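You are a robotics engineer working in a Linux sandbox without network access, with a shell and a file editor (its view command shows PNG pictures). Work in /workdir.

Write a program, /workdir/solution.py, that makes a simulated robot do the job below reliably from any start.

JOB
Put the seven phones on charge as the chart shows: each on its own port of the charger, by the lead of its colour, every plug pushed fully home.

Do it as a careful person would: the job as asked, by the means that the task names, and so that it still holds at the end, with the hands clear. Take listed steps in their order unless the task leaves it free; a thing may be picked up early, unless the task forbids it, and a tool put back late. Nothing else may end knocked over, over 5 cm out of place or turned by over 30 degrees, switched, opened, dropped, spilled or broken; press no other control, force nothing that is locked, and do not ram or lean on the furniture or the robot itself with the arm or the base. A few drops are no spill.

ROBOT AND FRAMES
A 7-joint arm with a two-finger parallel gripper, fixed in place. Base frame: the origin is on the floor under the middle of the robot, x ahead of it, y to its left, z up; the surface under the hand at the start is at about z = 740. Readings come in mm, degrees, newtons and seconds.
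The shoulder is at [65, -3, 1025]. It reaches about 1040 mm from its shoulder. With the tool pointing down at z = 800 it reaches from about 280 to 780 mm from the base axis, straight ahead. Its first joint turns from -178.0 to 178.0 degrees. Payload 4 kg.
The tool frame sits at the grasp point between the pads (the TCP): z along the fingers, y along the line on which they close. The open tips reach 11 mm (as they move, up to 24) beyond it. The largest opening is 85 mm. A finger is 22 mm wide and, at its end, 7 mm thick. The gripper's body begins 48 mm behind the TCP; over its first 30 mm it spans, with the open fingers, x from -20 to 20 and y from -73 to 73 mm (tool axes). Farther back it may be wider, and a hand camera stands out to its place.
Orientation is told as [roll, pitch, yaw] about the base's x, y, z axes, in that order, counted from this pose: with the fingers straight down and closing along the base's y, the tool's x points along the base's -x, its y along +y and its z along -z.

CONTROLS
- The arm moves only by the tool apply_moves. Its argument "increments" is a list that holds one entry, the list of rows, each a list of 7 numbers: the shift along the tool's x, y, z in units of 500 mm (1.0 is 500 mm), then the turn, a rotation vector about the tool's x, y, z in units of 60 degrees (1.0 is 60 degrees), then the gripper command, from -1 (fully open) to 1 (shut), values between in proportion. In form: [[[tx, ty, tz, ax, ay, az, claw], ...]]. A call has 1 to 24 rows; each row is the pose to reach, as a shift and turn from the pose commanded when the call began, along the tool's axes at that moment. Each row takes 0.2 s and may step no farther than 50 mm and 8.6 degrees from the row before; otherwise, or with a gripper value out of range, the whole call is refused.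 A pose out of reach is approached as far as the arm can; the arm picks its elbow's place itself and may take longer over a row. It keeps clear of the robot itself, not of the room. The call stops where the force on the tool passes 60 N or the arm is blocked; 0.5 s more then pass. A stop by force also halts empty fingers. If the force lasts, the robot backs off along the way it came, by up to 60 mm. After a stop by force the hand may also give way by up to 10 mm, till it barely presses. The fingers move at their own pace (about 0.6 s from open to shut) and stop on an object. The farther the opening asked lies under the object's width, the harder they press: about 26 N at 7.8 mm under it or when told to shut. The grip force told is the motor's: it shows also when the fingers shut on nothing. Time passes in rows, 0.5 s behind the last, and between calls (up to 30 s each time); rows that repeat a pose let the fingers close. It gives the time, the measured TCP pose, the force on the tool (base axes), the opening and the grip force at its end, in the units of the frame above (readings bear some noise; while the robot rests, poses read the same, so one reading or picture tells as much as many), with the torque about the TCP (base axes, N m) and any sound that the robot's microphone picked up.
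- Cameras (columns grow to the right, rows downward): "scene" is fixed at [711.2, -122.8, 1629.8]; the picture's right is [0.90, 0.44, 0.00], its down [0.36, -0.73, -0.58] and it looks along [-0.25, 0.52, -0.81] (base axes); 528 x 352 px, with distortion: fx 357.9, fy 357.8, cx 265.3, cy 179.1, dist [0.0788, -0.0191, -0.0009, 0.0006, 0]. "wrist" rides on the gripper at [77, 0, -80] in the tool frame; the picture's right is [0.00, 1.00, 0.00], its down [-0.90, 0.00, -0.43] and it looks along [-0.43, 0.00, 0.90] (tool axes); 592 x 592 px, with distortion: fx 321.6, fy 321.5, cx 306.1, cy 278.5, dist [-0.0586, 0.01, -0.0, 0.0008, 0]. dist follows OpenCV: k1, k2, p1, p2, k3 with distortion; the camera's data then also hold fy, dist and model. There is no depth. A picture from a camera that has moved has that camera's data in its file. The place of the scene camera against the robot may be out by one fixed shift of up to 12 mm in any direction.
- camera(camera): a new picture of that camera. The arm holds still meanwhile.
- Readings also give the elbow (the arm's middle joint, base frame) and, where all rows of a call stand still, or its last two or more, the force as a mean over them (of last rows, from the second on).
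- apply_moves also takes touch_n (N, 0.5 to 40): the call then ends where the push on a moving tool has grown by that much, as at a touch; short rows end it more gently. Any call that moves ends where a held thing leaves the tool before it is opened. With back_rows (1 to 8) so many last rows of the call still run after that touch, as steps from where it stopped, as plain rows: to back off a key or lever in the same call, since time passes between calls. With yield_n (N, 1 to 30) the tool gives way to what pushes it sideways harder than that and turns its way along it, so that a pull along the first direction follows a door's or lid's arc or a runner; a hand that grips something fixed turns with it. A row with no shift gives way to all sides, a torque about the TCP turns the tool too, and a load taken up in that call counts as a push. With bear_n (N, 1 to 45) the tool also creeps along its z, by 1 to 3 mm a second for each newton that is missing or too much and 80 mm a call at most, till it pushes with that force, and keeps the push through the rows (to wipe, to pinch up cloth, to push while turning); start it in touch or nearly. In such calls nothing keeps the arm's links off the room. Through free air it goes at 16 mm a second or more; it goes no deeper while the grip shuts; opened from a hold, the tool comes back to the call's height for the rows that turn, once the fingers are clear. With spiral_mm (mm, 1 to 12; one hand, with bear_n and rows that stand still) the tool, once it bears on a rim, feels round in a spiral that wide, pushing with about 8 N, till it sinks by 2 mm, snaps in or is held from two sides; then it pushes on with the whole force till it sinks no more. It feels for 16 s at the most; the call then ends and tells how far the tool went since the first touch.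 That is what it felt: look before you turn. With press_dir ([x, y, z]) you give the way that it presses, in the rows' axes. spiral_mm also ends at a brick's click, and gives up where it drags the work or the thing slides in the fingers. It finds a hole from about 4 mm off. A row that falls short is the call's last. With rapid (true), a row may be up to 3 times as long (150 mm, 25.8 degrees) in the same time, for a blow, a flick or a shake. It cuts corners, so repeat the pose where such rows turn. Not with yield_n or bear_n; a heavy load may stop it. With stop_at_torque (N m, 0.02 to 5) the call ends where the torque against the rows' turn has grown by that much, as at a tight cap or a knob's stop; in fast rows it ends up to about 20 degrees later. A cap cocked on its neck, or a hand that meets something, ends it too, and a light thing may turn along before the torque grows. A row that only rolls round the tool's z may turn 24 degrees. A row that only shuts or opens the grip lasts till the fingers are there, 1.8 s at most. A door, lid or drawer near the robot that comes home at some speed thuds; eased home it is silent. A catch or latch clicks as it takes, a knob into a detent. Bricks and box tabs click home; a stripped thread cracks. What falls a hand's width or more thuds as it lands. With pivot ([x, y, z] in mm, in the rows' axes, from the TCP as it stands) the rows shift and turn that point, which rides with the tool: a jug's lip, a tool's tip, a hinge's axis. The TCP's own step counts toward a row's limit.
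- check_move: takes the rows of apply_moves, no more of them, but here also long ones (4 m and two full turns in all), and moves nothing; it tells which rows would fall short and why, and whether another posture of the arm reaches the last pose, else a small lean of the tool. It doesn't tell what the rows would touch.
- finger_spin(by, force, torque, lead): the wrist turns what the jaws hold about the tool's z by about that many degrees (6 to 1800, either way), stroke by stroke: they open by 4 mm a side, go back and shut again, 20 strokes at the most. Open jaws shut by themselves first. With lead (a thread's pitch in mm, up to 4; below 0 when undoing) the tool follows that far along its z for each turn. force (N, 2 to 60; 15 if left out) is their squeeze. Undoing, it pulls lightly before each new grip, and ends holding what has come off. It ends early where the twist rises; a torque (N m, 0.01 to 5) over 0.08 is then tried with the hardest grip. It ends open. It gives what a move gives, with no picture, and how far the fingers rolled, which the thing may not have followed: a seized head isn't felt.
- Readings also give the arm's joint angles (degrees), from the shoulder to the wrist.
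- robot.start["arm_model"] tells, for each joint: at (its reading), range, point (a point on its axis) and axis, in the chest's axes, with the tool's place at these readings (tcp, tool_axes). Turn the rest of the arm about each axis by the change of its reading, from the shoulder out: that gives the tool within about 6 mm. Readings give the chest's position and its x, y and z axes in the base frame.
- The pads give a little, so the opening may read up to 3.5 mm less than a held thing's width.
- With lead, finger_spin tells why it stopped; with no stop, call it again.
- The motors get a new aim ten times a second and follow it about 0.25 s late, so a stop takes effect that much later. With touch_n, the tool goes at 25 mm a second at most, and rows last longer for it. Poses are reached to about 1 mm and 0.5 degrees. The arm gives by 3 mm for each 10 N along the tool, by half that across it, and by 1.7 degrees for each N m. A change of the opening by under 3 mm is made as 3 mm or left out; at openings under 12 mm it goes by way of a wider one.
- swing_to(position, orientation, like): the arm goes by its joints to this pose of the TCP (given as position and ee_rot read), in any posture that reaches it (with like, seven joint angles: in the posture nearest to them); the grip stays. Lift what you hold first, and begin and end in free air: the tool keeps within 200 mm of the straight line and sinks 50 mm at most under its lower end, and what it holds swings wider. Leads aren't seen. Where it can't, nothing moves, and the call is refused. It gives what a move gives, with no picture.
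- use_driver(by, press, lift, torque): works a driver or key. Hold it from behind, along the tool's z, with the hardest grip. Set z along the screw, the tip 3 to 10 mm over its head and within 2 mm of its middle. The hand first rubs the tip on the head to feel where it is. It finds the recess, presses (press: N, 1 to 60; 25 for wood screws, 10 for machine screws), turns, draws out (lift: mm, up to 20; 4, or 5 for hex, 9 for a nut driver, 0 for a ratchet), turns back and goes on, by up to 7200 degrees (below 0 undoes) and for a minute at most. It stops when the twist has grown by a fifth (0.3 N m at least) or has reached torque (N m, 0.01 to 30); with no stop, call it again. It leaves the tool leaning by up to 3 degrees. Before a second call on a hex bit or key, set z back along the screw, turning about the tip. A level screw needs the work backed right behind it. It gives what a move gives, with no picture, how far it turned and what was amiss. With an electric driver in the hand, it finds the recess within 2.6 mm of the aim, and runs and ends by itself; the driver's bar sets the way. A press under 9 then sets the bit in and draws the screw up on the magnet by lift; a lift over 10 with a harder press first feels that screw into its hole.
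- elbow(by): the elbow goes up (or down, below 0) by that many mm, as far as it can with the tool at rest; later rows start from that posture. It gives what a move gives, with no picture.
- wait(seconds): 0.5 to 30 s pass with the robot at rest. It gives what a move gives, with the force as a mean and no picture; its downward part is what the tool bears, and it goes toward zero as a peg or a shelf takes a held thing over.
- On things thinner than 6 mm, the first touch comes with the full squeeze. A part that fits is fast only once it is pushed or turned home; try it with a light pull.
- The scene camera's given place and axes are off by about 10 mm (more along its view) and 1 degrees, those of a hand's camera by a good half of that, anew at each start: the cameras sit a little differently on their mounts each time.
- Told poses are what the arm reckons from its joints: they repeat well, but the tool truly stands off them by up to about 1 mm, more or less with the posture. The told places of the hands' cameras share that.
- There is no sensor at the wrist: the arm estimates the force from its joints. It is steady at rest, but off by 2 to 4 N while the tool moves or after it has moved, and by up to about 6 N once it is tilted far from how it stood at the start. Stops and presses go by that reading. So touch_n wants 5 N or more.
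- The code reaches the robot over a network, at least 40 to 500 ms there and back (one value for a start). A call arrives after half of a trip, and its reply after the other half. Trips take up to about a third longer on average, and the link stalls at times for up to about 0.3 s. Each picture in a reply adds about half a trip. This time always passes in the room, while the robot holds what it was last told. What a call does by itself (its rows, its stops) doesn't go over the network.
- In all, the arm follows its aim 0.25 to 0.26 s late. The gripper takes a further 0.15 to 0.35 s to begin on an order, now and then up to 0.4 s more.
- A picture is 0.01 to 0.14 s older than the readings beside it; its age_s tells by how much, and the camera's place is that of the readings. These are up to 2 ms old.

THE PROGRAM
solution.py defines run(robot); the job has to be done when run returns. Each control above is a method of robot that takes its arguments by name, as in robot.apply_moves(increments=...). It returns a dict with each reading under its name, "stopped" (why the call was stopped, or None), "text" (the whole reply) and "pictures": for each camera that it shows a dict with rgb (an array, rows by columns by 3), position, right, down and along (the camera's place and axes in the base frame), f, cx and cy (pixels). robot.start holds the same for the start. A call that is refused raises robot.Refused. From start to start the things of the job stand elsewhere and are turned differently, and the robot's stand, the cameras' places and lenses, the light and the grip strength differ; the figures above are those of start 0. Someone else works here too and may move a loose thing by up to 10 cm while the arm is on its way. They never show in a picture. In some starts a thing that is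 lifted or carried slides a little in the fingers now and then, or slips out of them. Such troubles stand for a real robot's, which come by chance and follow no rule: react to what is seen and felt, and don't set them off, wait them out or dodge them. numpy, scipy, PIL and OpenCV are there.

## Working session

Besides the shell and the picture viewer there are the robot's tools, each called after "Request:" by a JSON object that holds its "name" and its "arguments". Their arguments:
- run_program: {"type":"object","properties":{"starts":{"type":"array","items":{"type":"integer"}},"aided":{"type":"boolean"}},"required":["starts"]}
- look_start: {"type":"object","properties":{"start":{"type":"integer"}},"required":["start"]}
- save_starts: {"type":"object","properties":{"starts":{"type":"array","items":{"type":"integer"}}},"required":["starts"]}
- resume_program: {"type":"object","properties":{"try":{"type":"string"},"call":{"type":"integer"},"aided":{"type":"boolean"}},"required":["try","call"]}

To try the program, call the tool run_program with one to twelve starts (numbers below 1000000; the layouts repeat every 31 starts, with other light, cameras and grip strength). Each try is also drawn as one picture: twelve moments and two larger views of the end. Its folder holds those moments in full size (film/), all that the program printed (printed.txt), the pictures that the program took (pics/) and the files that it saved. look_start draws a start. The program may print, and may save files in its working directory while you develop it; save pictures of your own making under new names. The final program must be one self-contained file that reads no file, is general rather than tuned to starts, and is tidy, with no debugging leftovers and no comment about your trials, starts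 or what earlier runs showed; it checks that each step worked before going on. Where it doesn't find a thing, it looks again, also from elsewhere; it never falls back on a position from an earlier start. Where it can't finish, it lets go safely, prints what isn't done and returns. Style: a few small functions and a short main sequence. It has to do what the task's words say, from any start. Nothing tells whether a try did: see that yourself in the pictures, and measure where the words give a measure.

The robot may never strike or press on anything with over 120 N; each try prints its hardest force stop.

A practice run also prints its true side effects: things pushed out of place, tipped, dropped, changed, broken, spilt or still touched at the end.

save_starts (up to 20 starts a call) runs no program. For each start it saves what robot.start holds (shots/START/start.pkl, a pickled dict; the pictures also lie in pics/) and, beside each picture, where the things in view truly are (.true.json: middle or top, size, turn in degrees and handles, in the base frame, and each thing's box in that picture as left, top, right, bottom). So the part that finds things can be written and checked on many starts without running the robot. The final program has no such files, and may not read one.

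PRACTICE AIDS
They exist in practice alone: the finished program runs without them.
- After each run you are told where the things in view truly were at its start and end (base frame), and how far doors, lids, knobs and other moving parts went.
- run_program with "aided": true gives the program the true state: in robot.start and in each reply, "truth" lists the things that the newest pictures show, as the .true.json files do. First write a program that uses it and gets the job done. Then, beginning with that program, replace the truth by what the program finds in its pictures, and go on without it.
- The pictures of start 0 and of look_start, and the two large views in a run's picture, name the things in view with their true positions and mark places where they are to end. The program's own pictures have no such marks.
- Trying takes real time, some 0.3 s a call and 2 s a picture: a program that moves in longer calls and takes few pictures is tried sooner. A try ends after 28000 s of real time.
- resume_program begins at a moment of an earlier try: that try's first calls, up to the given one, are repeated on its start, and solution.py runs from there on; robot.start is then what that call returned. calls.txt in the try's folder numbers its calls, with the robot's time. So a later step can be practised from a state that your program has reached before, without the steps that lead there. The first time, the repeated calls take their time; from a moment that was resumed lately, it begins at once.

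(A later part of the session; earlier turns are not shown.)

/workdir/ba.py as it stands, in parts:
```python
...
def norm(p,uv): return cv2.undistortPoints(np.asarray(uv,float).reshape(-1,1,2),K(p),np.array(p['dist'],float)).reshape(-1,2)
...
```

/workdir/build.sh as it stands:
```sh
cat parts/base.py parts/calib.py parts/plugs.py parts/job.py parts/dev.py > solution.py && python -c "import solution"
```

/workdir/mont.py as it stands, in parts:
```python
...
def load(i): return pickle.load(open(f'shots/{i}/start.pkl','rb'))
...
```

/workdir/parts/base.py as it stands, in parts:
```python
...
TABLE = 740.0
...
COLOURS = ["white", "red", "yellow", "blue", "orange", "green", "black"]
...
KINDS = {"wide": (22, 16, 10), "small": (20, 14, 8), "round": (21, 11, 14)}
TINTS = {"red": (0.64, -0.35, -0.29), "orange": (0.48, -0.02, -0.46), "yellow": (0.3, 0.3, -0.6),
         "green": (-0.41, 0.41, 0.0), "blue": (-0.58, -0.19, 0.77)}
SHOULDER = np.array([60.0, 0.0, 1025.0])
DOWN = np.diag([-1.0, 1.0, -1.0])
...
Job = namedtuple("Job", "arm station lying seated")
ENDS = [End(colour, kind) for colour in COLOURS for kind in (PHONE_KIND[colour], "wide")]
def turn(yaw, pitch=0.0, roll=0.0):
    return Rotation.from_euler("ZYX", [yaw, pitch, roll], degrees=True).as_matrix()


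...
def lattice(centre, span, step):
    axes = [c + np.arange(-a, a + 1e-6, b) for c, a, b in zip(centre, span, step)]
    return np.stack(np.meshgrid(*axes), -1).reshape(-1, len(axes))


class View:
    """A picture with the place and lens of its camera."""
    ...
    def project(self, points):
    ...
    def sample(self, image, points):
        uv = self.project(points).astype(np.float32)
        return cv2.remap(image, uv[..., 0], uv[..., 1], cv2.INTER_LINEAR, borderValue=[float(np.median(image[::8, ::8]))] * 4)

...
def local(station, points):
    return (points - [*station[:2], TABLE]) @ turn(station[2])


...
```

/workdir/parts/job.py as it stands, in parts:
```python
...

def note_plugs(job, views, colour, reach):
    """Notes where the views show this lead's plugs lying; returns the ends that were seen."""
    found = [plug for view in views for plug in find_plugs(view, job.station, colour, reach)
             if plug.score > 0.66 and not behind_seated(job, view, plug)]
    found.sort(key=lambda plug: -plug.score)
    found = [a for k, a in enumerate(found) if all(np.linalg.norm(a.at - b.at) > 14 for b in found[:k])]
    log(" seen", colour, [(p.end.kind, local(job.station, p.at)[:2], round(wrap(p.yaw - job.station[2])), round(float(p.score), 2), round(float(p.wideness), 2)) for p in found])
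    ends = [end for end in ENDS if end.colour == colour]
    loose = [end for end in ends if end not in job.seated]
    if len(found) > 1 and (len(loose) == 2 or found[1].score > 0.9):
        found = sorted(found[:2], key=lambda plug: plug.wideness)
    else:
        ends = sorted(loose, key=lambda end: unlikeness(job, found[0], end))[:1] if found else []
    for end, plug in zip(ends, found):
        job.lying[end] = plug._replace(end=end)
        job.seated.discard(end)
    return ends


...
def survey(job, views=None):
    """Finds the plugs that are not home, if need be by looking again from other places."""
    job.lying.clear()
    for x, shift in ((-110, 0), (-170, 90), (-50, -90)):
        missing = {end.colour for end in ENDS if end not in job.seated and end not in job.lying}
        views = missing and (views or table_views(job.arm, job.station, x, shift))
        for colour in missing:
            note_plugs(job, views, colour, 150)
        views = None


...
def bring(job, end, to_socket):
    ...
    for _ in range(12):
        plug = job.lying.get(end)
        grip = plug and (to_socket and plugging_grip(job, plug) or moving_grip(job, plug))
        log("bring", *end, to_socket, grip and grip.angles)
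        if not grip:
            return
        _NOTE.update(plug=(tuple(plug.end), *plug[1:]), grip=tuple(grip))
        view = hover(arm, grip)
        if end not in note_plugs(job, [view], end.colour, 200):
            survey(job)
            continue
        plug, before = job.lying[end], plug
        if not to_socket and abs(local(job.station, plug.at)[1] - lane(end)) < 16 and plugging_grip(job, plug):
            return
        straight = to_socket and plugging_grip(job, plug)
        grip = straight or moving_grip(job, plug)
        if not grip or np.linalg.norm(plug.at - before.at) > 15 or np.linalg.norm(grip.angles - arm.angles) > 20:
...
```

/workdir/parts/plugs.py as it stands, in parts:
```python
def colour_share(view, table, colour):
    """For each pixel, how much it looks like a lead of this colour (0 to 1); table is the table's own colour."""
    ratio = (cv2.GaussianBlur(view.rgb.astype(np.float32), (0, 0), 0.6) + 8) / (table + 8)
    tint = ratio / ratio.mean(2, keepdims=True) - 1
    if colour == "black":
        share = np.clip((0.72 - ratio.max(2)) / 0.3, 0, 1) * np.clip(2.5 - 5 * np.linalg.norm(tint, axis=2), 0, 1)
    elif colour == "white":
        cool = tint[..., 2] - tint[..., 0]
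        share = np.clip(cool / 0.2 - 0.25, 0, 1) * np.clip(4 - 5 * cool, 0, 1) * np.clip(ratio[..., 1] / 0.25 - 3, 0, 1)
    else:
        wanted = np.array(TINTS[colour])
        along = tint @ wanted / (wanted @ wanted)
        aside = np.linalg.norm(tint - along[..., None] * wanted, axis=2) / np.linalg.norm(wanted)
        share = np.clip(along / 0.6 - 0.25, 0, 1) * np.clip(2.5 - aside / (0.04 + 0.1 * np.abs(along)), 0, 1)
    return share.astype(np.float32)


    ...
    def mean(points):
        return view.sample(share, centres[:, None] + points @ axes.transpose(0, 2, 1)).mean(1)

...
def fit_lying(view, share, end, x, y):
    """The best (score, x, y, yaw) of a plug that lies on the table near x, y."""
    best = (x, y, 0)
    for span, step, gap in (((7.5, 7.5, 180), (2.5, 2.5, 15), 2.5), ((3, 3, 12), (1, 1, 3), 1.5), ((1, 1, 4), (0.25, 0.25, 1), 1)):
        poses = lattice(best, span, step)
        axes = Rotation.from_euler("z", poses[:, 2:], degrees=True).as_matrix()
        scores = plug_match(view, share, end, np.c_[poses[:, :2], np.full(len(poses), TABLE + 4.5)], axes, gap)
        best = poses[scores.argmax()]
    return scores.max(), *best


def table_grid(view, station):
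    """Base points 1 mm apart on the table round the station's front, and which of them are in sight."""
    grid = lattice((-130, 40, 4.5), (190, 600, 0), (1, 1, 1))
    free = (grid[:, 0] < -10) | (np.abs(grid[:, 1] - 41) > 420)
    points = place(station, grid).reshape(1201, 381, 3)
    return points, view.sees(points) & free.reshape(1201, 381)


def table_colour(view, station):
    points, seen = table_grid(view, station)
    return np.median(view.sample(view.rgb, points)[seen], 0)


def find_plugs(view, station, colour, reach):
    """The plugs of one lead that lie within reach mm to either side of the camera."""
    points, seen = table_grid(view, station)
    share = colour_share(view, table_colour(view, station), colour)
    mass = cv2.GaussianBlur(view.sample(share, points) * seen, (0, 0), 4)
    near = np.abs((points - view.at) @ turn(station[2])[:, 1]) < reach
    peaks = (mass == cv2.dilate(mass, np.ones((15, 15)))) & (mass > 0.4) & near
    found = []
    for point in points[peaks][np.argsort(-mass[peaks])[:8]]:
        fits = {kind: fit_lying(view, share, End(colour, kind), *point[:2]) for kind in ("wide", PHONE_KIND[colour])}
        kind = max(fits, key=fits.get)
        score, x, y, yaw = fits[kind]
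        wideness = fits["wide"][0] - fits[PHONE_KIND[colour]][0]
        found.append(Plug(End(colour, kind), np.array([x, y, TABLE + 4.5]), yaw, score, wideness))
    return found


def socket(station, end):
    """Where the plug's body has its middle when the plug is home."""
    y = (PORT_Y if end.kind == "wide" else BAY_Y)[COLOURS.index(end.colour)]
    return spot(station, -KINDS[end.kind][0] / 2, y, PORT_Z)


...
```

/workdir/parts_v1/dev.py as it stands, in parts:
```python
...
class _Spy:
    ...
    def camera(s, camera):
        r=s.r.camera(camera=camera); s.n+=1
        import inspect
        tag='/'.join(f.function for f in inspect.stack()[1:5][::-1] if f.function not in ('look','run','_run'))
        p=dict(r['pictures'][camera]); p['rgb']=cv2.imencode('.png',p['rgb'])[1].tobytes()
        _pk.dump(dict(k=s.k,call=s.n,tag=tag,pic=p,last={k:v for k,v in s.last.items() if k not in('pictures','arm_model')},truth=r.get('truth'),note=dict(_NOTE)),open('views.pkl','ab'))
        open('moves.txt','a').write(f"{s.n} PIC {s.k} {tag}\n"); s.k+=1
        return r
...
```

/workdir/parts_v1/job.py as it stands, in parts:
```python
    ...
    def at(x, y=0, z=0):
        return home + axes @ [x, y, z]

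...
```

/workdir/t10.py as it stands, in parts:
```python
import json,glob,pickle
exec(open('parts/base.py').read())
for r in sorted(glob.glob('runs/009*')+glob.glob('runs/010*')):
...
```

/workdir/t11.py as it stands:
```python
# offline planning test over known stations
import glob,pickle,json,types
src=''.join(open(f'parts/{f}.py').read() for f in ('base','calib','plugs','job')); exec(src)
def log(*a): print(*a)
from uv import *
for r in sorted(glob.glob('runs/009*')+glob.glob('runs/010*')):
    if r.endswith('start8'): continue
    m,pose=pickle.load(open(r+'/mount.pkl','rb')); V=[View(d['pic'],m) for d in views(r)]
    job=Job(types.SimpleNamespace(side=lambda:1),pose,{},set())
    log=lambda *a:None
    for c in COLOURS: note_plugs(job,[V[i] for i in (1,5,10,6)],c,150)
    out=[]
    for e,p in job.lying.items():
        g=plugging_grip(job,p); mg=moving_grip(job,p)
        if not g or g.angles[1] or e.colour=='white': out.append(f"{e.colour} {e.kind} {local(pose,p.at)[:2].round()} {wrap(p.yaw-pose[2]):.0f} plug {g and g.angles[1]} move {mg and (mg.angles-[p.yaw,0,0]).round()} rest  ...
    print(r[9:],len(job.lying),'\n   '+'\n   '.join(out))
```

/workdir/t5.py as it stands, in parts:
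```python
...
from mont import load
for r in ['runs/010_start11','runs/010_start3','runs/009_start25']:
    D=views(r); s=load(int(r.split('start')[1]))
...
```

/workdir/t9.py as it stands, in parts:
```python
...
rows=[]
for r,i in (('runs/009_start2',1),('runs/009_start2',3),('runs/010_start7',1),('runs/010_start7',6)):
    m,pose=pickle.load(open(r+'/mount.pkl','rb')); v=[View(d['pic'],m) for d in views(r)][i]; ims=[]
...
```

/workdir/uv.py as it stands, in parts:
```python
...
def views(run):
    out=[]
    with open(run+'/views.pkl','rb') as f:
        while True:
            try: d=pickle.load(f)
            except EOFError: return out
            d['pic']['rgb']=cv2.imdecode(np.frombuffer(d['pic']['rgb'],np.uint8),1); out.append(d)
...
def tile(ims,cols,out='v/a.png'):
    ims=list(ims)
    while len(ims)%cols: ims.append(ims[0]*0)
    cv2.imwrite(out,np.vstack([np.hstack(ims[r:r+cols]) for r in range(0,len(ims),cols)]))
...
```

```bash
cd /workdir && python - <<'E'
p=open('parts/plugs.py').read()
p=p.replace("WLOW","2.5").replace("def find_plugs(view, station, colour, reach):","def find_plugs(view, station, colour):")
p=p.replace('"""The plugs of one lead that lie within reach mm to either side of the camera."""','"""What looks like this lead\'s plugs on the table near the camera."""')
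p=p.replace("near = np.abs((points - view.at) @ turn(station[2])[:, 1]) < reach","near = np.linalg.norm(points - view.at, axis=2) < view.at[2] - TABLE + 170")
open('parts/plugs.py','w').write(p)
j=open('parts/job.py').read()
j=j.replace("def note_plugs(job, views, colour, reach):","def note_plugs(job, views, colour):").replace("colour, reach)","colour)").replace("colour, 150)","colour)").replace("end.colour, 200)","end.colour)")
open('parts/job.py','w').write(j)
E
sed -i 's/,c,150)/,c)/' t11.py; sh build.sh && time python t11.py | grep -E "^start|white"
```

```text
start10 14 
   white small [-88. 384.] -11 plug -20.0 move [  0. -10.   0.] rest -60
   white wide [-97. 341.] -11 plug 0.0 move [-0.  0.  0.] rest -70
start2 13 
   white wide [-61. 431.] -27 plug None move [ 15. -25.   0.] rest -80
start25 14 
   white small [-134.  424.] -8 plug -30.0 move [  0. -20.   0.] rest -60
   white wide [-141.  380.] -8 plug None move [  0. -10.   0.] rest -130
start0 13 
   white small [-132.  394.] -22 plug -10.0 move [0. 0. 0.] rest -60
   white wide [-149.  354.] -23 plug 0.0 move [0. 0. 0.] rest -60
start1 14 
   white small [-84. 423.] 14 plug 0.0 move [0. 0. 0.] rest -60
   white wide [-72. 380.] 9 plug 0.0 move [0. 0. 0.] rest -60
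start11 14 
   white small [-169.  321.] 2 plug -20.0 move [  0. -10.   0.] rest -60
   white wide [-168.  278.] 4 plug 0.0 move [0. 0. 0.] rest -90
start12 14 
   white small [-103.  410.] 34 plug -15.0 move [ -0. -10.   0.] rest -60
   white wide [-80. 373.] 33 plug 0.0 move [0. 0. 0.] rest -60
start13 14 
   white small [-67. 404.] -1 plug -15.0 move [  0. -10.   0.] rest -60
   white wide [-69. 360.] -2 plug 0.0 move [0. 0. 0.] rest -60
start3 14 
   white small [-79. 408.] -13 plug 0.0 move [0. 0. 0.] rest -60
   white wide [-90. 365.] -14 plug 0.0 move [0. 0. 0.] rest -60
start4 14 
   white small [-142.  380.] -17 plug 0.0 move [0. 0. 0.] rest -60
   white wide [-155.  337.] -16 plug 0.0 move [0. 0. 0.] rest -60
start5 14 
   white small [ -64. -154.] -18 plug -20.0 move [  0. -10.   0.] rest -60
   white wide [-57. 342.] -6 plug None move [  0. -10.   0.] rest -90
start6 14 
   white small [-63. 403.] -19 plug -10.0 move [0. 0. 0.] rest -60
   white wide [-79. 362.] -20 plug 0.0 move [0. 0. 0.] rest -60
start7 13 
   white small [-64. 396.] -2 plug -20.0 move [  0. -10.   0.] rest -60
   white wide [-67. 352.] -3 plug 0.0 move [0. 0. 0.] rest -80
start9 13 
   white small [-77. 400.] -28 plug -25.0 move [  0. -25.   0.] rest -60
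   white wide [-100.  362.] -29 plug 0.0 move [0. 0. 0.] rest -80
real	1m30.667s
user	1m24.439s
sys	0m7.279s
```

```bash
cd /workdir && sed -i 's|np.clip(ratio\[..., 1\] / 0.25 - 3, 0, 1)|np.clip(ratio[..., :2].min(2) / 0.25 - 2.8, 0, 1)|' parts/plugs.py && cat > t14.py <<'E'
import glob,pickle,json,types
src=''.join(open(f'parts/{f}.py').read() for f in ('base','calib','plugs','job')); exec(src)
from uv import *
ims=[]
for r in ('runs/010_start0','runs/010_start7','runs/010_start9','runs/010_start5'):
    m,pose=pickle.load(open(r+'/mount.pkl','rb')); VV=views(r); V=[View(d['pic'],m) for d in VV]
    job=Job(types.SimpleNamespace(side=lambda:1),pose,{},set())
    log=lambda *a:None
    for c in COLOURS: note_plugs(job,[V[i] for i in (1,5,10,6)],c)
    for e in ENDS:
        if e not in job.lying:
            print(r,e,[(i,local(pose,p.at)[:2].round().tolist(),round(float(p.score),2)) for i in (1,5,10,6) for p in find_plugs(V[i],pose,e.colour)])
E
python t14.py
```

```text
runs/010_start0 End(colour='yellow', kind='wide') [(1, [-82.0, 183.0], 0.54), (1, [-211.0, 92.0], 0.42), (1, [-141.0, 118.0], 0.38), (1, [-103.0, 180.0], 0.46), (1, [-83.0, 131.0], 0.45), (1, [-118.0, 119.0], 0.41), (1, [-175.0, 99.0], 0.45), (5, [-67.0, 184.0], 0.88), (5, [-69.0, 142.0], 0.58), (10, [-125.0, 175.0], 0.41)]
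runs/010_start7 End(colour='black', kind='wide') [(1, [-312.0, 120.0], 0.61), (1, [-314.0, 138.0], 0.52), (1, [-314.0, 139.0], 0.52), (1, [-314.0, 139.0], 0.52), (1, [-314.0, 139.0], 0.52), (1, [-314.0, 139.0], 0.52), (1, [-314.0, 139.0], 0.52), (1, [-314.0, 139.0], 0.52), (5, [-315.0, -7.0], 0.52), (5, [-314.0, 48.0], 0.43), (5, [-312.0, 73.0], 0.47), (5, [-128.0, -254.0], 0.3), (5, [-297.0, -176.0], 0.34), (10, [-325.0, -113.0], 0.5), (10, [-313.0, -72.0], 0.45), (10, [-51.0, -339.0], 0.96), (10, [-32.0, -73.0], 0.23), (6, [-315.0, -224.0], 0.5), (6, [-312.0, -174.0], 0.52), (6, [-312.0, -246.0], 0.58), (6, [-105.0, -206.0], 0.39), (6, [-131.0, -215.0], 0.48), (6, [-312.0, -400.0], 0.35), (6, [-14.0, -225.0], 0.38), (6, [-313.0, -414.0], 0.31)]
runs/010_start9 End(colour='black', kind='wide') [(1, [-313.0, 141.0], 0.53), (1, [-313.0, 140.0], 0.53), (1, [-313.0, 140.0], 0.53), (1, [-313.0, 140.0], 0.53), (1, [-313.0, 140.0], 0.53), (1, [-313.0, 140.0], 0.53), (1, [-313.0, 140.0], 0.53), (1, [-315.0, 214.0], 0.62), (5, [-314.0, -14.0], 0.53), (5, [-314.0, 62.0], 0.52), (5, [-314.0, -175.0], 0.46), (10, [-315.0, -122.0], 0.53), (10, [-76.0, -345.0], 1.03), (10, [-314.0, -55.0], 0.56), (10, [-50.0, -376.0], 0.4), (10, [-313.0, -297.0], 0.43), (6, [-314.0, -205.0], 0.49), (6, [-312.0, -155.0], 0.59), (6, [-77.0, -344.0], 1.05), (6, [-119.0, -193.0], 0.34), (6, [-312.0, -395.0], 0.39), (6, [-14.0, -218.0], 0.34), (6, [-115.0, -149.0], 0.26), (6, [-186.0, -470.0], 0.41)]
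runs/010_start5 End(colour='white', kind='small') [(1, [-57.0, 342.0], 1.02), (5, [-57.0, 344.0], 0.9), (5, [-85.0, 349.0], 0.54), (5, [-205.0, 344.0], 0.49)]
```

```bash
cd /workdir && python - <<'E'
p=open('parts/plugs.py').read()
old=p[p.index("    mass = cv2.GaussianBlur"):p.index("        fits = {kind")]
new='''    near = np.linalg.norm(points - view.at, axis=2) < view.at[2] - TABLE + 170
    mass = cv2.GaussianBlur(view.sample(share, points) * (seen & near), (0, 0), 4)
    found = []
    while mass.max() > 0.4 and len(found) < 8:
        point = points.reshape(-1, 3)[mass.argmax()]
        mass[np.linalg.norm(points - point, axis=2) < 18] = 0
'''
p=p.replace(old,new)
p=p.replace("lattice((-130, 40, 4.5), (190, 600, 0), (1, 1, 1))","lattice((-115, 40, 4.5), (180, 600, 0), (1, 1, 1))").replace("1201, 381","1201, 361")
open('parts/plugs.py','w').write(p)
E
cat > t15.py <<'E'
import glob,pickle,json,types
src=''.join(open(f'parts/{f}.py').read() for f in ('base','calib','plugs','job')); exec(src)
from uv import *
np.set_printoptions(precision=2,suppress=True,linewidth=200)
R={c:[] for c in TINTS}
for r in sorted(glob.glob('runs/009*')+glob.glob('runs/010*')):
    if r.endswith('start8'): continue
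    m,pose=pickle.load(open(r+'/mount.pkl','rb')); VV=views(r); V=[View(VV[i]['pic'],m) for i in (1,5,10,6)]
    for c in TINTS:
        F=[(p.score,p,v) for v in V for p in find_plugs(v,pose,c)]
        F.sort(key=lambda f:-f[0]); F=[a for k,a in enumerate(F) if all(np.linalg.norm(a[1].at-b[1].at)>14 for b in F[:k])]
        s,p,v=F[0]; T=table_colour(v,pose)
        px=v.sample(v.rgb.astype(np.float32),(p.at+lattice((0,0,4),(3,2,0),(1,1,1)))[None]).mean((0,1))
        ra=(px+8)/(T+8); t=ra/ra.mean()-1; w=np.array(TINTS[c]); al=t@w/(w@w); asd=np.linalg.norm(t-al*w)/np.linalg.norm(w)
        R[c].append(f"{r[14:]} {t} al {al:.2f} as {asd:.2f} s {[round(float(f[0]),2) for f in F[:3]]}")
for c in R: print(c,*R[c],sep='\n ')
E
python t15.py
```

```text
red
 10 [ 0.67 -0.36 -0.31] al 1.05 as 0.00 s [1.19, 1.14, 0.58]
 2 [ 0.69 -0.37 -0.32] al 1.07 as 0.02 s [1.0, 0.88]
 25 [ 0.67 -0.36 -0.31] al 1.05 as 0.01 s [1.12, 0.95, 0.54]
 0 [ 0.7  -0.37 -0.33] al 1.09 as 0.02 s [1.06, 0.9, 0.61]
 1 [ 0.73 -0.38 -0.35] al 1.14 as 0.03 s [1.03, 0.83, 0.53]
 11 [ 0.71 -0.37 -0.34] al 1.11 as 0.03 s [1.11, 1.05, 0.41]
 12 [ 0.69 -0.37 -0.32] al 1.08 as 0.02 s [1.05, 0.98, 0.48]
 13 [ 0.7  -0.37 -0.33] al 1.10 as 0.02 s [1.11, 1.04, 0.43]
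 3 [ 0.73 -0.38 -0.35] al 1.14 as 0.03 s [1.02, 0.92]
 4 [ 0.75 -0.39 -0.36] al 1.17 as 0.04 s [1.03, 1.01]
 5 [ 0.7  -0.37 -0.33] al 1.09 as 0.02 s [1.09, 0.95, 0.4]
 6 [ 0.69 -0.37 -0.32] al 1.07 as 0.01 s [1.03, 0.89, 0.56]
 7 [ 0.58 -0.33 -0.25] al 0.90 as 0.03 s [1.11, 1.03, 0.54]
 9 [ 0.74 -0.39 -0.35] al 1.16 as 0.03 s [1.09, 1.02, 0.41]
orange
 10 [ 0.55 -0.04 -0.51] al 1.13 as 0.03 s [1.05, 1.01, 0.59]
 2 [ 0.52 -0.05 -0.48] al 1.06 as 0.05 s [1.02, 1.0, 0.44]
 25 [ 0.55 -0.03 -0.51] al 1.13 as 0.02 s [1.02, 1.02, 0.57]
 0 [ 0.57 -0.03 -0.54] al 1.17 as 0.01 s [1.03, 0.99, 0.46]
 1 [ 0.53 -0.03 -0.51] al 1.11 as 0.01 s [1.06, 1.02, 0.45]
 11 [ 0.49 -0.03 -0.46] al 1.00 as 0.02 s [1.09, 0.99, 0.56]
 12 [ 0.58 -0.02 -0.56] al 1.21 as 0.01 s [1.0, 0.91, 0.55]
 13 [ 0.48 -0.04 -0.45] al 0.99 as 0.03 s [1.12, 1.07, 0.53]
 3 [ 0.54 -0.01 -0.53] al 1.14 as 0.02 s [1.05, 1.05, 0.6]
 4 [ 0.57 -0.01 -0.56] al 1.21 as 0.02 s [0.99, 0.98, 0.51]
 5 [ 0.53 -0.03 -0.51] al 1.11 as 0.01 s [1.11, 1.04, 0.57]
 6 [ 0.55 -0.02 -0.53] al 1.14 as 0.01 s [0.97, 0.97, 0.5]
 7 [ 0.56 -0.03 -0.53] al 1.15 as 0.02 s [1.0, 0.99, 0.56]
 9 [ 0.54 -0.04 -0.49] al 1.10 as 0.04 s [1.08, 1.07, 0.46]
yellow
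 10 [ 0.33  0.27 -0.59] al 0.99 as 0.05 s [1.09, 0.94, 0.58]
 2 [ 0.35  0.28 -0.63] al 1.05 as 0.07 s [0.91, 0.84, 0.56]
 25 [ 0.33  0.28 -0.61] al 1.02 as 0.05 s [0.9, 0.9, 0.57]
 0 [ 0.34  0.27 -0.61] al 1.02 as 0.07 s [0.88, 0.59, 0.58]
 1 [ 0.3   0.27 -0.58] al 0.96 as 0.03 s [0.98, 0.8, 0.55]
 11 [ 0.32  0.27 -0.58] al 0.97 as 0.05 s [1.04, 0.9, 0.51]
 12 [ 0.33  0.28 -0.62] al 1.03 as 0.05 s [0.97, 0.86, 0.56]
 13 [ 0.33  0.28 -0.61] al 1.02 as 0.05 s [1.02, 0.93, 0.58]
 3 [ 0.35  0.29 -0.64] al 1.06 as 0.05 s [0.94, 0.88, 0.59]
 4 [ 0.34  0.3  -0.64] al 1.06 as 0.04 s [0.97, 0.9, 0.59]
 5 [ 0.33  0.28 -0.61] al 1.01 as 0.05 s [0.96, 0.93, 0.55]
 6 [ 0.34  0.28 -0.63] al 1.04 as 0.06 s [0.94, 0.84, 0.54]
 7 [ 0.35  0.29 -0.64] al 1.07 as 0.06 s [0.94, 0.78, 0.46]
 9 [ 0.34  0.29 -0.63] al 1.04 as 0.05 s [1.02, 0.93, 0.6]
green
 10 [-0.36  0.39 -0.03] al 0.91 as 0.07 s [0.91, 0.83, 0.49]
 2 [-0.39  0.43 -0.04] al 1.00 as 0.08 s [0.82, 0.77, 0.53]
 25 [-0.38  0.41 -0.03] al 0.96 as 0.07 s [0.9, 0.85, 0.58]
 0 [-0.39  0.42 -0.03] al 1.00 as 0.07 s [0.94, 0.83, 0.53]
 1 [-0.39  0.41 -0.02] al 0.97 as 0.04 s [0.99, 0.81, 0.56]
 11 [-0.39  0.42 -0.04] al 0.99 as 0.08 s [0.95, 0.82]
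 12 [-0.39  0.43 -0.03] al 1.00 as 0.07 s [0.85, 0.76, 0.42]
 13 [-0.4   0.42 -0.03] al 1.00 as 0.06 s [0.95, 0.85, 0.56]
 3 [-0.38  0.42 -0.04] al 0.98 as 0.08 s [0.91, 0.76, 0.57]
 4 [-0.37  0.39 -0.02] al 0.93 as 0.05 s [0.97, 0.9, 0.58]
 5 [-0.39  0.43 -0.03] al 1.00 as 0.07 s [0.96, 0.76]
 6 [-0.38  0.41 -0.04] al 0.96 as 0.08 s [0.71, 0.67]
 7 [-0.37  0.39 -0.02] al 0.92 as 0.05 s [0.93, 0.79, 0.52]
 9 [-0.39  0.41 -0.02] al 0.97 as 0.05 s [1.05, 0.81, 0.58]
blue
 10 [-0.54 -0.2   0.74] al 0.96 as 0.02 s [1.0, 0.89, 0.41]
 2 [-0.58 -0.19  0.77] al 1.00 as 0.01 s [0.84, 0.77]
 25 [-0.57 -0.19  0.75] al 0.98 as 0.00 s [0.97, 0.94, 0.53]
 0 [-0.58 -0.2   0.78] al 1.00 as 0.01 s [0.96, 0.84, 0.42]
 1 [-0.58 -0.2   0.78] al 1.01 as 0.01 s [0.94, 0.79, 0.41]
 11 [-0.56 -0.19  0.75] al 0.98 as 0.01 s [0.96, 0.77, 0.53]
 12 [-0.55 -0.19  0.74] al 0.96 as 0.00 s [0.97, 0.9, 0.52]
 13 [-0.56 -0.2   0.76] al 0.99 as 0.02 s [0.96, 0.85, 0.48]
 3 [-0.54 -0.19  0.74] al 0.95 as 0.02 s [0.91, 0.84, 0.36]
 4 [-0.56 -0.19  0.76] al 0.98 as 0.01 s [1.0, 0.97, 0.55]
 5 [-0.55 -0.19  0.74] al 0.96 as 0.02 s [0.97, 0.82, 0.53]
 6 [-0.56 -0.2   0.77] al 0.99 as 0.02 s [0.84, 0.78, 0.39]
 7 [-0.57 -0.2   0.76] al 0.99 as 0.01 s [0.9, 0.82, 0.5]
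 9 [-0.56 -0.2   0.76] al 0.98 as 0.02 s [0.95, 0.89, 0.51]
```

```bash
cd /workdir && python - <<'E'
b=open('parts/base.py').read()
i=b.index('TINTS =');j=b.index('SHOULDER =')
b=b[:i]+'''TINTS = {"red": (0.7, -0.37, -0.33), "orange": (0.54, -0.03, -0.51), "yellow": (0.33, 0.28, -0.61),
         "green": (-0.38, 0.41, -0.03), "blue": (-0.56, -0.2, 0.76)}
'''+b[j:]
open('parts/base.py','w').write(b)
E
cat > t16.py <<'E'
import glob,pickle,json,types
src=''.join(open(f'parts/{f}.py').read() for f in ('base','calib','plugs','job')); exec(src)
from uv import *
ims=[]
for r,c in (('010_start6','green'),('010_start0','yellow'),('009_start2','blue'),('010_start7','yellow'),('009_start2','green'),('010_start1','red')):
    r='runs/'+r
    m,pose=pickle.load(open(r+'/mount.pkl','rb')); VV=views(r); V=[View(VV[i]['pic'],m) for i in (1,5,10,6)]
    F=[(p.score,p,v) for v in V for p in find_plugs(v,pose,c)]
    F.sort(key=lambda f:-f[0]); F=[a for k,a in enumerate(F) if all(np.linalg.norm(a[1].at-b[1].at)>14 for b in F[:k])]
    for s,p,v in F[:2]:
        sh=colour_share(v,table_colour(v,pose),c); S=6
        u,w=v.project(p.at).astype(int); 
        cr=lambda im:cv2.resize(cv2.getRectSubPix(im,(45,55),(float(u),float(w))),None,fx=S,fy=S,interpolation=cv2.INTER_CUBIC)
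        a,b=cr(v.rgb[:,:,::-1].copy()),cr(np.repeat((sh*255).astype(np.uint8)[...,None],3,2))
        L,W,_=KINDS[p.end.kind]; q=(v.project(p.at+lattice((0,0,0),(L/2,W/2,4.5),(L,W,9))@turn(p.yaw).T)-[u-22.5,w-27.5])*S
        cv2.polylines(b,[cv2.convexHull(q.astype(np.int32))],True,(0,0,255))
        ims.append(cv2.putText(np.vstack([a,b]),f'{r[9:]} {p.end.kind} {s:.2f} {p.wideness:.2f}',(2,12),0,.45,(255,0,0)))
tile(ims,6)
E
python t16.py
```

```text
(no output)
```

View /workdir/v/a.png

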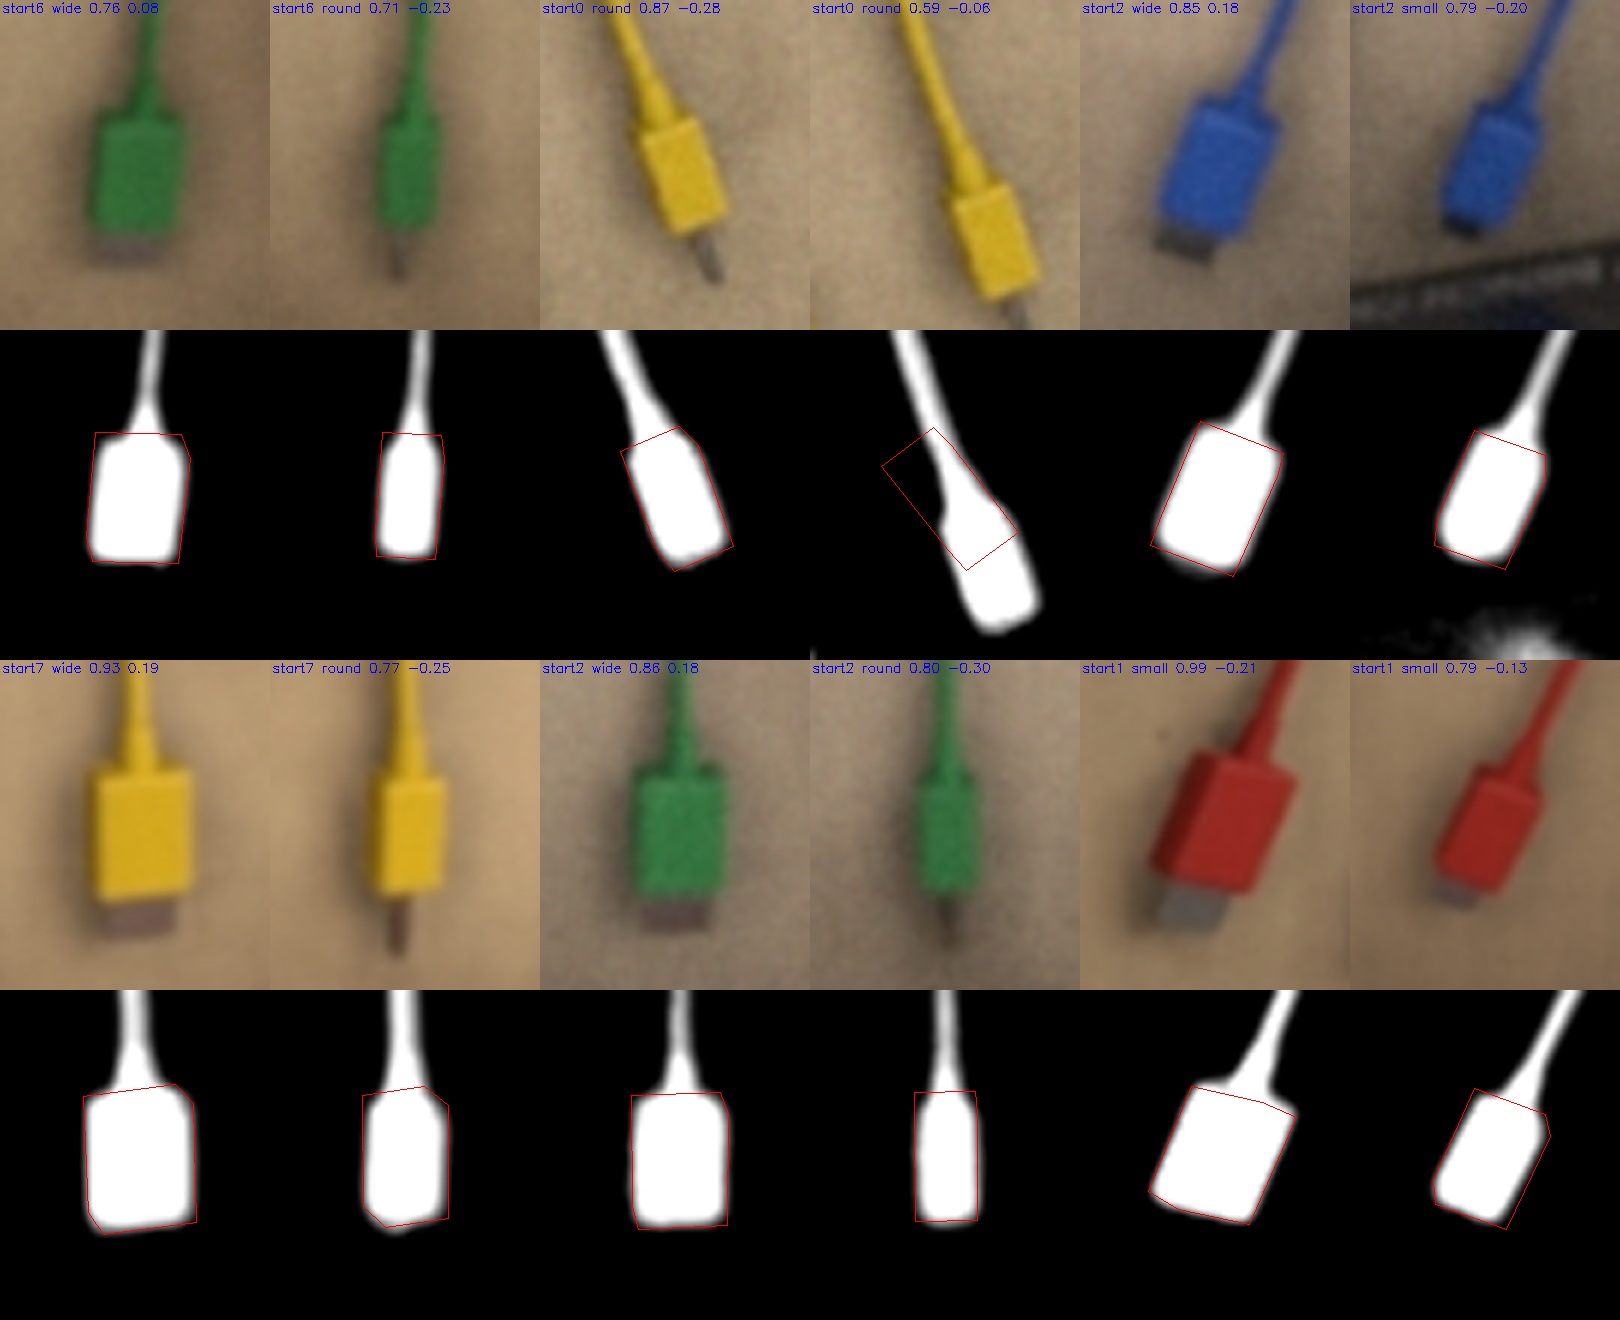

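```bash
cd /workdir && python - <<'E'
p=open('parts/plugs.py').read()
p=p.replace("""    best = (x, y, 0)
""","""    best, blur = (x, y, 0), max(1, np.linalg.norm(view.at - [x, y, TABLE]) / 220)
""").replace("((1, 1, 4), (0.25, 0.25, 1), 1)):","((1, 1, 4), (0.25, 0.25, 1), blur)):")
open('parts/plugs.py','w').write(p)
E
sed -i 's/plug.score > 0.66/plug.score > 0.68/' parts/job.py; python t15.py | grep -A14 -E "^(green|yellow)" | sed 's/.* s //' | tr '\n' ' '; sh build.sh
```

```text
yellow [1.23, 1.13, 0.55] [1.16, 1.06, 0.43] [1.14, 1.11, 0.61] [1.08, 0.7, 0.67] [1.2, 1.04, 0.53] [1.2, 1.11, 0.57] [1.17, 1.06, 0.55] [1.22, 1.11, 0.58] [1.16, 1.1, 0.57] [1.18, 1.08, 0.55] [1.16, 1.12, 0.6] [1.13, 1.04, 0.52] [1.15, 0.97, 0.52] [1.22, 1.13, 0.59] green [1.16, 1.08, 0.68] [1.08, 1.03, 0.57] [1.15, 1.08, 0.68] [1.2, 1.06, 0.59] [1.2, 1.03, 0.52] [1.18, 1.08, 0.73] [1.12, 0.99, 0.57] [1.19, 1.08, 0.65] [1.16, 1.02, 0.66] [1.19, 1.1, 0.65] [1.21, 1.04, 0.66] [0.99, 0.94] [1.14, 0.99, 0.61] [1.23, 1.07, 0.46] 
```

Request:
{"name": "run_program", "arguments": {"starts": [25,2,5,10,11,12]}}

```text
start 25: the program ran to its end; ended at 2534 s after 1697 calls; force stops 0; side effects: none; picture: runs/012_start25/film.png
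truly, at the start (base frame, mm): white phone lead middle [-38.0, 677.0, 742.0]; wide white plug middle [59.0, 723.0, 744.0], turned -53.0 degrees; small white plug middle [32.0, 758.0, 744.0], turned -53.0 degrees; red phone lead middle [31.0, 618.0, 742.0]; wide red plug middle [136.0, 641.0, 744.0], turned -65.0 degrees; small red plug middle [118.0, 681.0, 744.0], turned -65.0 degrees; yellow phone lead middle [227.0, 502.0, 744.0]; wide yellow plug middle [289.0, 588.0, 744.0], turned -24.0 degrees; round yellow plug middle [251.0, 611.0, 744.0], turned -22.0 degrees; blue phone lead middle [243.0, 403.0, 743.0]; wide blue plug middle [348.0, 435.0, 744.0], turned -63.0 degrees; small blue plug middle [323.0, 470.0, 745.0], turned -66.0 degrees; orange phone lead middle [362.0, 341.0, 742.0]; wide orange plug middle [409.0, 438.0, 744.0], turned -38.0 degrees; small orange plug middle [443.0, 411.0, 744.0], turned -38.0 degrees; green phone lead middle [439.0, 259.0, 742.0]
truly, at the end (base frame, mm): white phone lead middle [208.0, 583.0, 752.0]; wide white plug middle [363.0, 605.0, 778.0], turned -45.0 degrees; small white plug middle [95.0, 710.0, 744.0], turned 37.0 degrees; red phone lead middle [231.0, 615.0, 763.0]; wide red plug middle [382.0, 586.0, 778.0], turned -45.0 degrees; small red plug middle [202.0, 766.0, 777.0], turned -43.0 degrees; yellow phone lead middle [234.0, 592.0, 752.0]; wide yellow plug middle [300.0, 652.0, 748.0], turned 4.0 degrees; round yellow plug middle [262.0, 710.0, 777.0], turned -45.0 degrees; blue phone lead middle [322.0, 549.0, 764.0]; wide blue plug middle [420.0, 547.0, 777.0], turned -45.0 degrees; small blue plug middle [384.0, 663.0, 793.0], turned -46.0 degrees; orange phone lead middle [407.0, 415.0, 758.0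]; wide orange plug middle [439.0, 528.0, 777.0], turned -45.0 degrees; small orange plug middle [522.0, 446.0, 777.0], turned -45.0 degrees; green phone lead middle [450.0, 378.0, 759.0]
Not done: the small white plug is not home.
Not done: the wide yellow plug is not home.
Not done: the small blue plug is not home.

start 2: the program ran to its end; ended at 1415 s after 774 calls; force stops 0; side effects: none; picture: runs/012_start2/film.png
truly, at the start (base frame, mm): white phone lead middle [-62.0, 768.0, 742.0]; wide white plug middle [45.0, 781.0, 744.0], turned -71.0 degrees; small white plug middle [30.0, 823.0, 744.0], turned -71.0 degrees; red phone lead middle [103.0, 575.0, 743.0]; wide red plug middle [194.0, 626.0, 744.0], turned -49.0 degrees; small red plug middle [170.0, 662.0, 744.0], turned -49.0 degrees; yellow phone lead middle [137.0, 522.0, 743.0]; wide yellow plug middle [242.0, 551.0, 744.0], turned -64.0 degrees; round yellow plug middle [224.0, 588.0, 744.0], turned -61.0 degrees; blue phone lead middle [262.0, 479.0, 742.0]; wide blue plug middle [369.0, 477.0, 744.0], turned -79.0 degrees; small blue plug middle [361.0, 520.0, 744.0], turned -79.0 degrees; orange phone lead middle [263.0, 318.0, 742.0]; wide orange plug middle [343.0, 391.0, 744.0], turned -59.0 degrees; small orange plug middle [365.0, 353.0, 744.0], turned -59.0 degrees; green phone lead middle [423.0, 266.0, 742.0]
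truly, at the end (base frame, mm): white phone lead middle [171.0, 632.0, 767.0]; wide white plug middle [327.0, 569.0, 777.0], turned -45.0 degrees; small white plug middle [108.0, 788.0, 777.0], turned -45.0 degrees; red phone lead middle [164.0, 600.0, 758.0]; wide red plug middle [273.0, 609.0, 757.0], turned -35.0 degrees; small red plug middle [166.0, 730.0, 777.0], turned -44.0 degrees; yellow phone lead middle [241.0, 524.0, 759.0]; wide yellow plug middle [365.0, 531.0, 776.0], turned -45.0 degrees; round yellow plug middle [246.0, 658.0, 784.0], turned -22.0 degrees; blue phone lead middle [263.0, 491.0, 757.0]; wide blue plug middle [384.0, 512.0, 777.0], turned -46.0 degrees; small blue plug middle [282.0, 615.0, 777.0], turned -45.0 degrees; orange phone lead middle [372.0, 380.0, 758.0]; wide orange plug middle [404.0, 493.0, 777.0], turned -45.0 degrees; small orange plug middle [487.0, 410.0, 777.0], turned -45.0 degrees; green phone lead middle [415.0, 342.0, 759.0]
Not done: the wide red plug is not home.
Not done: the round yellow plug is not home.

start 5: the program ran to its end; ended at 933 s after 587 calls; force stops 0; side effects: none; picture: runs/012_start5/film.png
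truly, at the start (base frame, mm): white phone lead middle [86.0, 672.0, 742.0]; wide white plug middle [181.0, 721.0, 744.0], turned -51.0 degrees; small white plug middle [153.0, 755.0, 744.0], turned -51.0 degrees; red phone lead middle [157.0, 490.0, 742.0]; wide red plug middle [220.0, 577.0, 744.0], turned -24.0 degrees; small red plug middle [180.0, 595.0, 744.0], turned -24.0 degrees; yellow phone lead middle [254.0, 435.0, 742.0]; wide yellow plug middle [324.0, 516.0, 744.0], turned -29.0 degrees; round yellow plug middle [287.0, 540.0, 744.0], turned -29.0 degrees; blue phone lead middle [323.0, 376.0, 742.0]; wide blue plug middle [404.0, 446.0, 744.0], turned -37.0 degrees; small blue plug middle [369.0, 473.0, 744.0], turned -37.0 degrees; orange phone lead middle [383.0, 289.0, 743.0]; wide orange plug middle [429.0, 386.0, 744.0], turned -38.0 degrees; small orange plug middle [464.0, 359.0, 745.0], turned -38.0 degrees; green phone lead middle [444.0, 298.0, 743.0]
truly, at the end (base frame, mm): white phone lead middle [241.0, 632.0, 767.0]; wide white plug middle [398.0, 569.0, 777.0], turned -45.0 degrees; small white plug middle [179.0, 789.0, 777.0], turned -44.0 degrees; red phone lead middle [266.0, 580.0, 760.0]; wide red plug middle [417.0, 550.0, 777.0], turned -46.0 degrees; small red plug middle [237.0, 731.0, 777.0], turned -45.0 degrees; yellow phone lead middle [298.0, 535.0, 759.0]; wide yellow plug middle [436.0, 531.0, 777.0], turned -45.0 degrees; round yellow plug middle [298.0, 675.0, 777.0], turned -45.0 degrees; blue phone lead middle [332.0, 493.0, 758.0]; wide blue plug middle [455.0, 512.0, 777.0], turned -45.0 degrees; small blue plug middle [353.0, 614.0, 777.0], turned -45.0 degrees; orange phone lead middle [437.0, 401.0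, 760.0]; wide orange plug middle [474.0, 493.0, 777.0], turned -45.0 degrees; small orange plug middle [557.0, 410.0, 777.0], turned -47.0 degrees; green phone lead middle [487.0, 342.0, 758.0]
Not done: the wide black plug is not home.

start 10: the program ran to its end; ended at 1766 s after 1073 calls; force stops 0; side effects: none; picture: runs/012_start10/film.png
truly, at the start (base frame, mm): white phone lead middle [450.0, 522.0, 742.0]; wide white plug middle [549.0, 480.0, 744.0], turned -101.0 degrees; small white plug middle [557.0, 523.0, 744.0], turned -101.0 degrees; red phone lead middle [412.0, 423.0, 742.0]; wide red plug middle [513.0, 385.0, 744.0], turned -99.0 degrees; small red plug middle [519.0, 429.0, 744.0], turned -99.0 degrees; yellow phone lead middle [421.0, 324.0, 742.0]; wide yellow plug middle [521.0, 285.0, 744.0], turned -99.0 degrees; round yellow plug middle [531.0, 327.0, 744.0], turned -99.0 degrees; blue phone lead middle [461.0, 137.0, 743.0]; wide blue plug middle [564.0, 168.0, 745.0], turned -62.0 degrees; small blue plug middle [542.0, 206.0, 744.0], turned -61.0 degrees; orange phone lead middle [486.0, 80.0, 743.0]; wide orange plug middle [592.0, 89.0, 744.0], turned -94.0 degrees; small orange plug middle [587.0, 46.0, 744.0], turned -95.0 degrees; green phone lead middle [481.0, -105.0, 744.0]
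truly, at the end (base frame, mm): white phone lead middle [568.0, 376.0, 767.0]; wide white plug middle [634.0, 221.0, 778.0], turned -90.0 degrees; small white plug middle [634.0, 531.0, 777.0], turned -90.0 degrees; red phone lead middle [549.0, 321.0, 761.0]; wide red plug middle [634.0, 194.0, 778.0], turned -90.0 degrees; small red plug middle [634.0, 448.0, 777.0], turned -89.0 degrees; yellow phone lead middle [539.0, 268.0, 758.0]; wide yellow plug middle [634.0, 167.0, 777.0], turned -90.0 degrees; round yellow plug middle [638.0, 367.0, 777.0], turned -90.0 degrees; blue phone lead middle [535.0, 204.0, 757.0]; wide blue plug middle [634.0, 140.0, 777.0], turned -90.0 degrees; small blue plug middle [634.0, 285.0, 777.0], turned -90.0 degrees; orange phone lead middle [550.0, 85.0, 761.0]; small orange plug middle [634.0, -5.0, 777.0], turned -91.0 degrees; green phone lead middle [537.0, -10.0, 758.0]; wide green plug middle [634.0, 86.0, 777.0], turned -90.0 degrees
Not done: the wide orange plug is not home.
Not done: the wide black plug is not home.

start 11: the program ran to its end; ended at 644 s after 434 calls; force stops 0; side effects: none; picture: runs/012_start11/film.png
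truly, at the start (base frame, mm): white phone lead middle [62.0, 533.0, 742.0]; wide white plug middle [149.0, 596.0, 745.0], turned -41.0 degrees; small white plug middle [116.0, 626.0, 744.0], turned -42.0 degrees; red phone lead middle [135.0, 574.0, 742.0]; wide red plug middle [212.0, 649.0, 744.0], turned -34.0 degrees; small red plug middle [175.0, 674.0, 744.0], turned -34.0 degrees; yellow phone lead middle [176.0, 478.0, 742.0]; wide yellow plug middle [272.0, 526.0, 744.0], turned -51.0 degrees; round yellow plug middle [247.0, 563.0, 744.0], turned -51.0 degrees; blue phone lead middle [288.0, 482.0, 742.0]; wide blue plug middle [389.0, 509.0, 744.0], turned -69.0 degrees; small blue plug middle [373.0, 551.0, 744.0], turned -70.0 degrees; orange phone lead middle [313.0, 326.0, 743.0]; wide orange plug middle [385.0, 396.0, 744.0], turned -48.0 degrees; small orange plug middle [272.0, 420.0, 748.0], turned 29.0 degrees; green phone lead middle [422.0, 312.0, 742.0]
truly, at the end (base frame, mm): white phone lead middle [242.0, 632.0, 767.0]; wide white plug middle [398.0, 569.0, 778.0], turned -45.0 degrees; small white plug middle [179.0, 788.0, 777.0], turned -45.0 degrees; red phone lead middle [267.0, 580.0, 760.0]; wide red plug middle [417.0, 550.0, 777.0], turned -45.0 degrees; small red plug middle [237.0, 730.0, 777.0], turned -45.0 degrees; yellow phone lead middle [298.0, 535.0, 759.0]; wide yellow plug middle [436.0, 531.0, 777.0], turned -45.0 degrees; round yellow plug middle [298.0, 675.0, 777.0], turned -45.0 degrees; blue phone lead middle [337.0, 488.0, 757.0]; wide blue plug middle [455.0, 512.0, 777.0], turned -45.0 degrees; small blue plug middle [353.0, 615.0, 777.0], turned -45.0 degrees; orange phone lead middle [444.0, 378.0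, 758.0]; wide orange plug middle [474.0, 493.0, 777.0], turned -45.0 degrees; small orange plug middle [558.0, 409.0, 777.0], turned -45.0 degrees; green phone lead middle [486.0, 342.0, 759.0]

start 12: the program ran to its end; ended at 3401 s after 2252 calls; force stops 0; side effects: none; picture: runs/012_start12/film.png
truly, at the start (base frame, mm): white phone lead middle [135.0, 592.0, 742.0]; wide white plug middle [177.0, 691.0, 744.0], turned -11.0 degrees; small white plug middle [134.0, 699.0, 744.0], turned -11.0 degrees; red phone lead middle [178.0, 455.0, 743.0]; wide red plug middle [223.0, 552.0, 745.0], turned -13.0 degrees; small red plug middle [180.0, 563.0, 744.0], turned -13.0 degrees; yellow phone lead middle [229.0, 483.0, 743.0]; wide yellow plug middle [318.0, 543.0, 744.0], turned -44.0 degrees; round yellow plug middle [289.0, 577.0, 744.0], turned -44.0 degrees; blue phone lead middle [304.0, 365.0, 742.0]; wide blue plug middle [402.0, 411.0, 744.0], turned -53.0 degrees; small blue plug middle [375.0, 446.0, 744.0], turned -53.0 degrees; orange phone lead middle [407.0, 368.0, 742.0]; wide orange plug middle [476.0, 455.0, 744.0], turned -61.0 degrees; small orange plug middle [498.0, 416.0, 744.0], turned -61.0 degrees; green phone lead middle [494.0, 229.0, 743.0]
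truly, at the end (base frame, mm): red phone lead middle [188.0, 610.0, 751.0]; yellow phone lead middle [222.0, 545.0, 743.0]; blue phone lead middle [367.0, 457.0, 759.0]; orange phone lead middle [488.0, 335.0, 758.0]; small orange plug middle [593.0, 374.0, 777.0], turned -46.0 degrees; green phone lead middle [522.0, 306.0, 758.0]; wide green plug middle [528.0, 438.0, 776.0], turned -49.0 degrees; round green plug middle [653.0, 319.0, 777.0], turned -46.0 degrees; black phone lead middle [593.0, 221.0, 757.0]; wide black plug middle [655.0, 272.0, 750.0], turned -75.0 degrees; small black plug middle [709.0, 258.0, 777.0], turned -46.0 degrees; brown keypad phone middle [699.0, 364.0, 777.0], turned -46.0 degrees; beige smartphone middle [770.0, 319.0, 777.0], turned -45.0 degrees; teal smartphone middle [654.0, 435.0, 777.0], turned -45.0 degrees
Not done: the wide red plug is not home.
Not done: the round yellow plug is not home.
Not done: the wide yellow plug is not home.
Not done: the wide black plug is not home.
```

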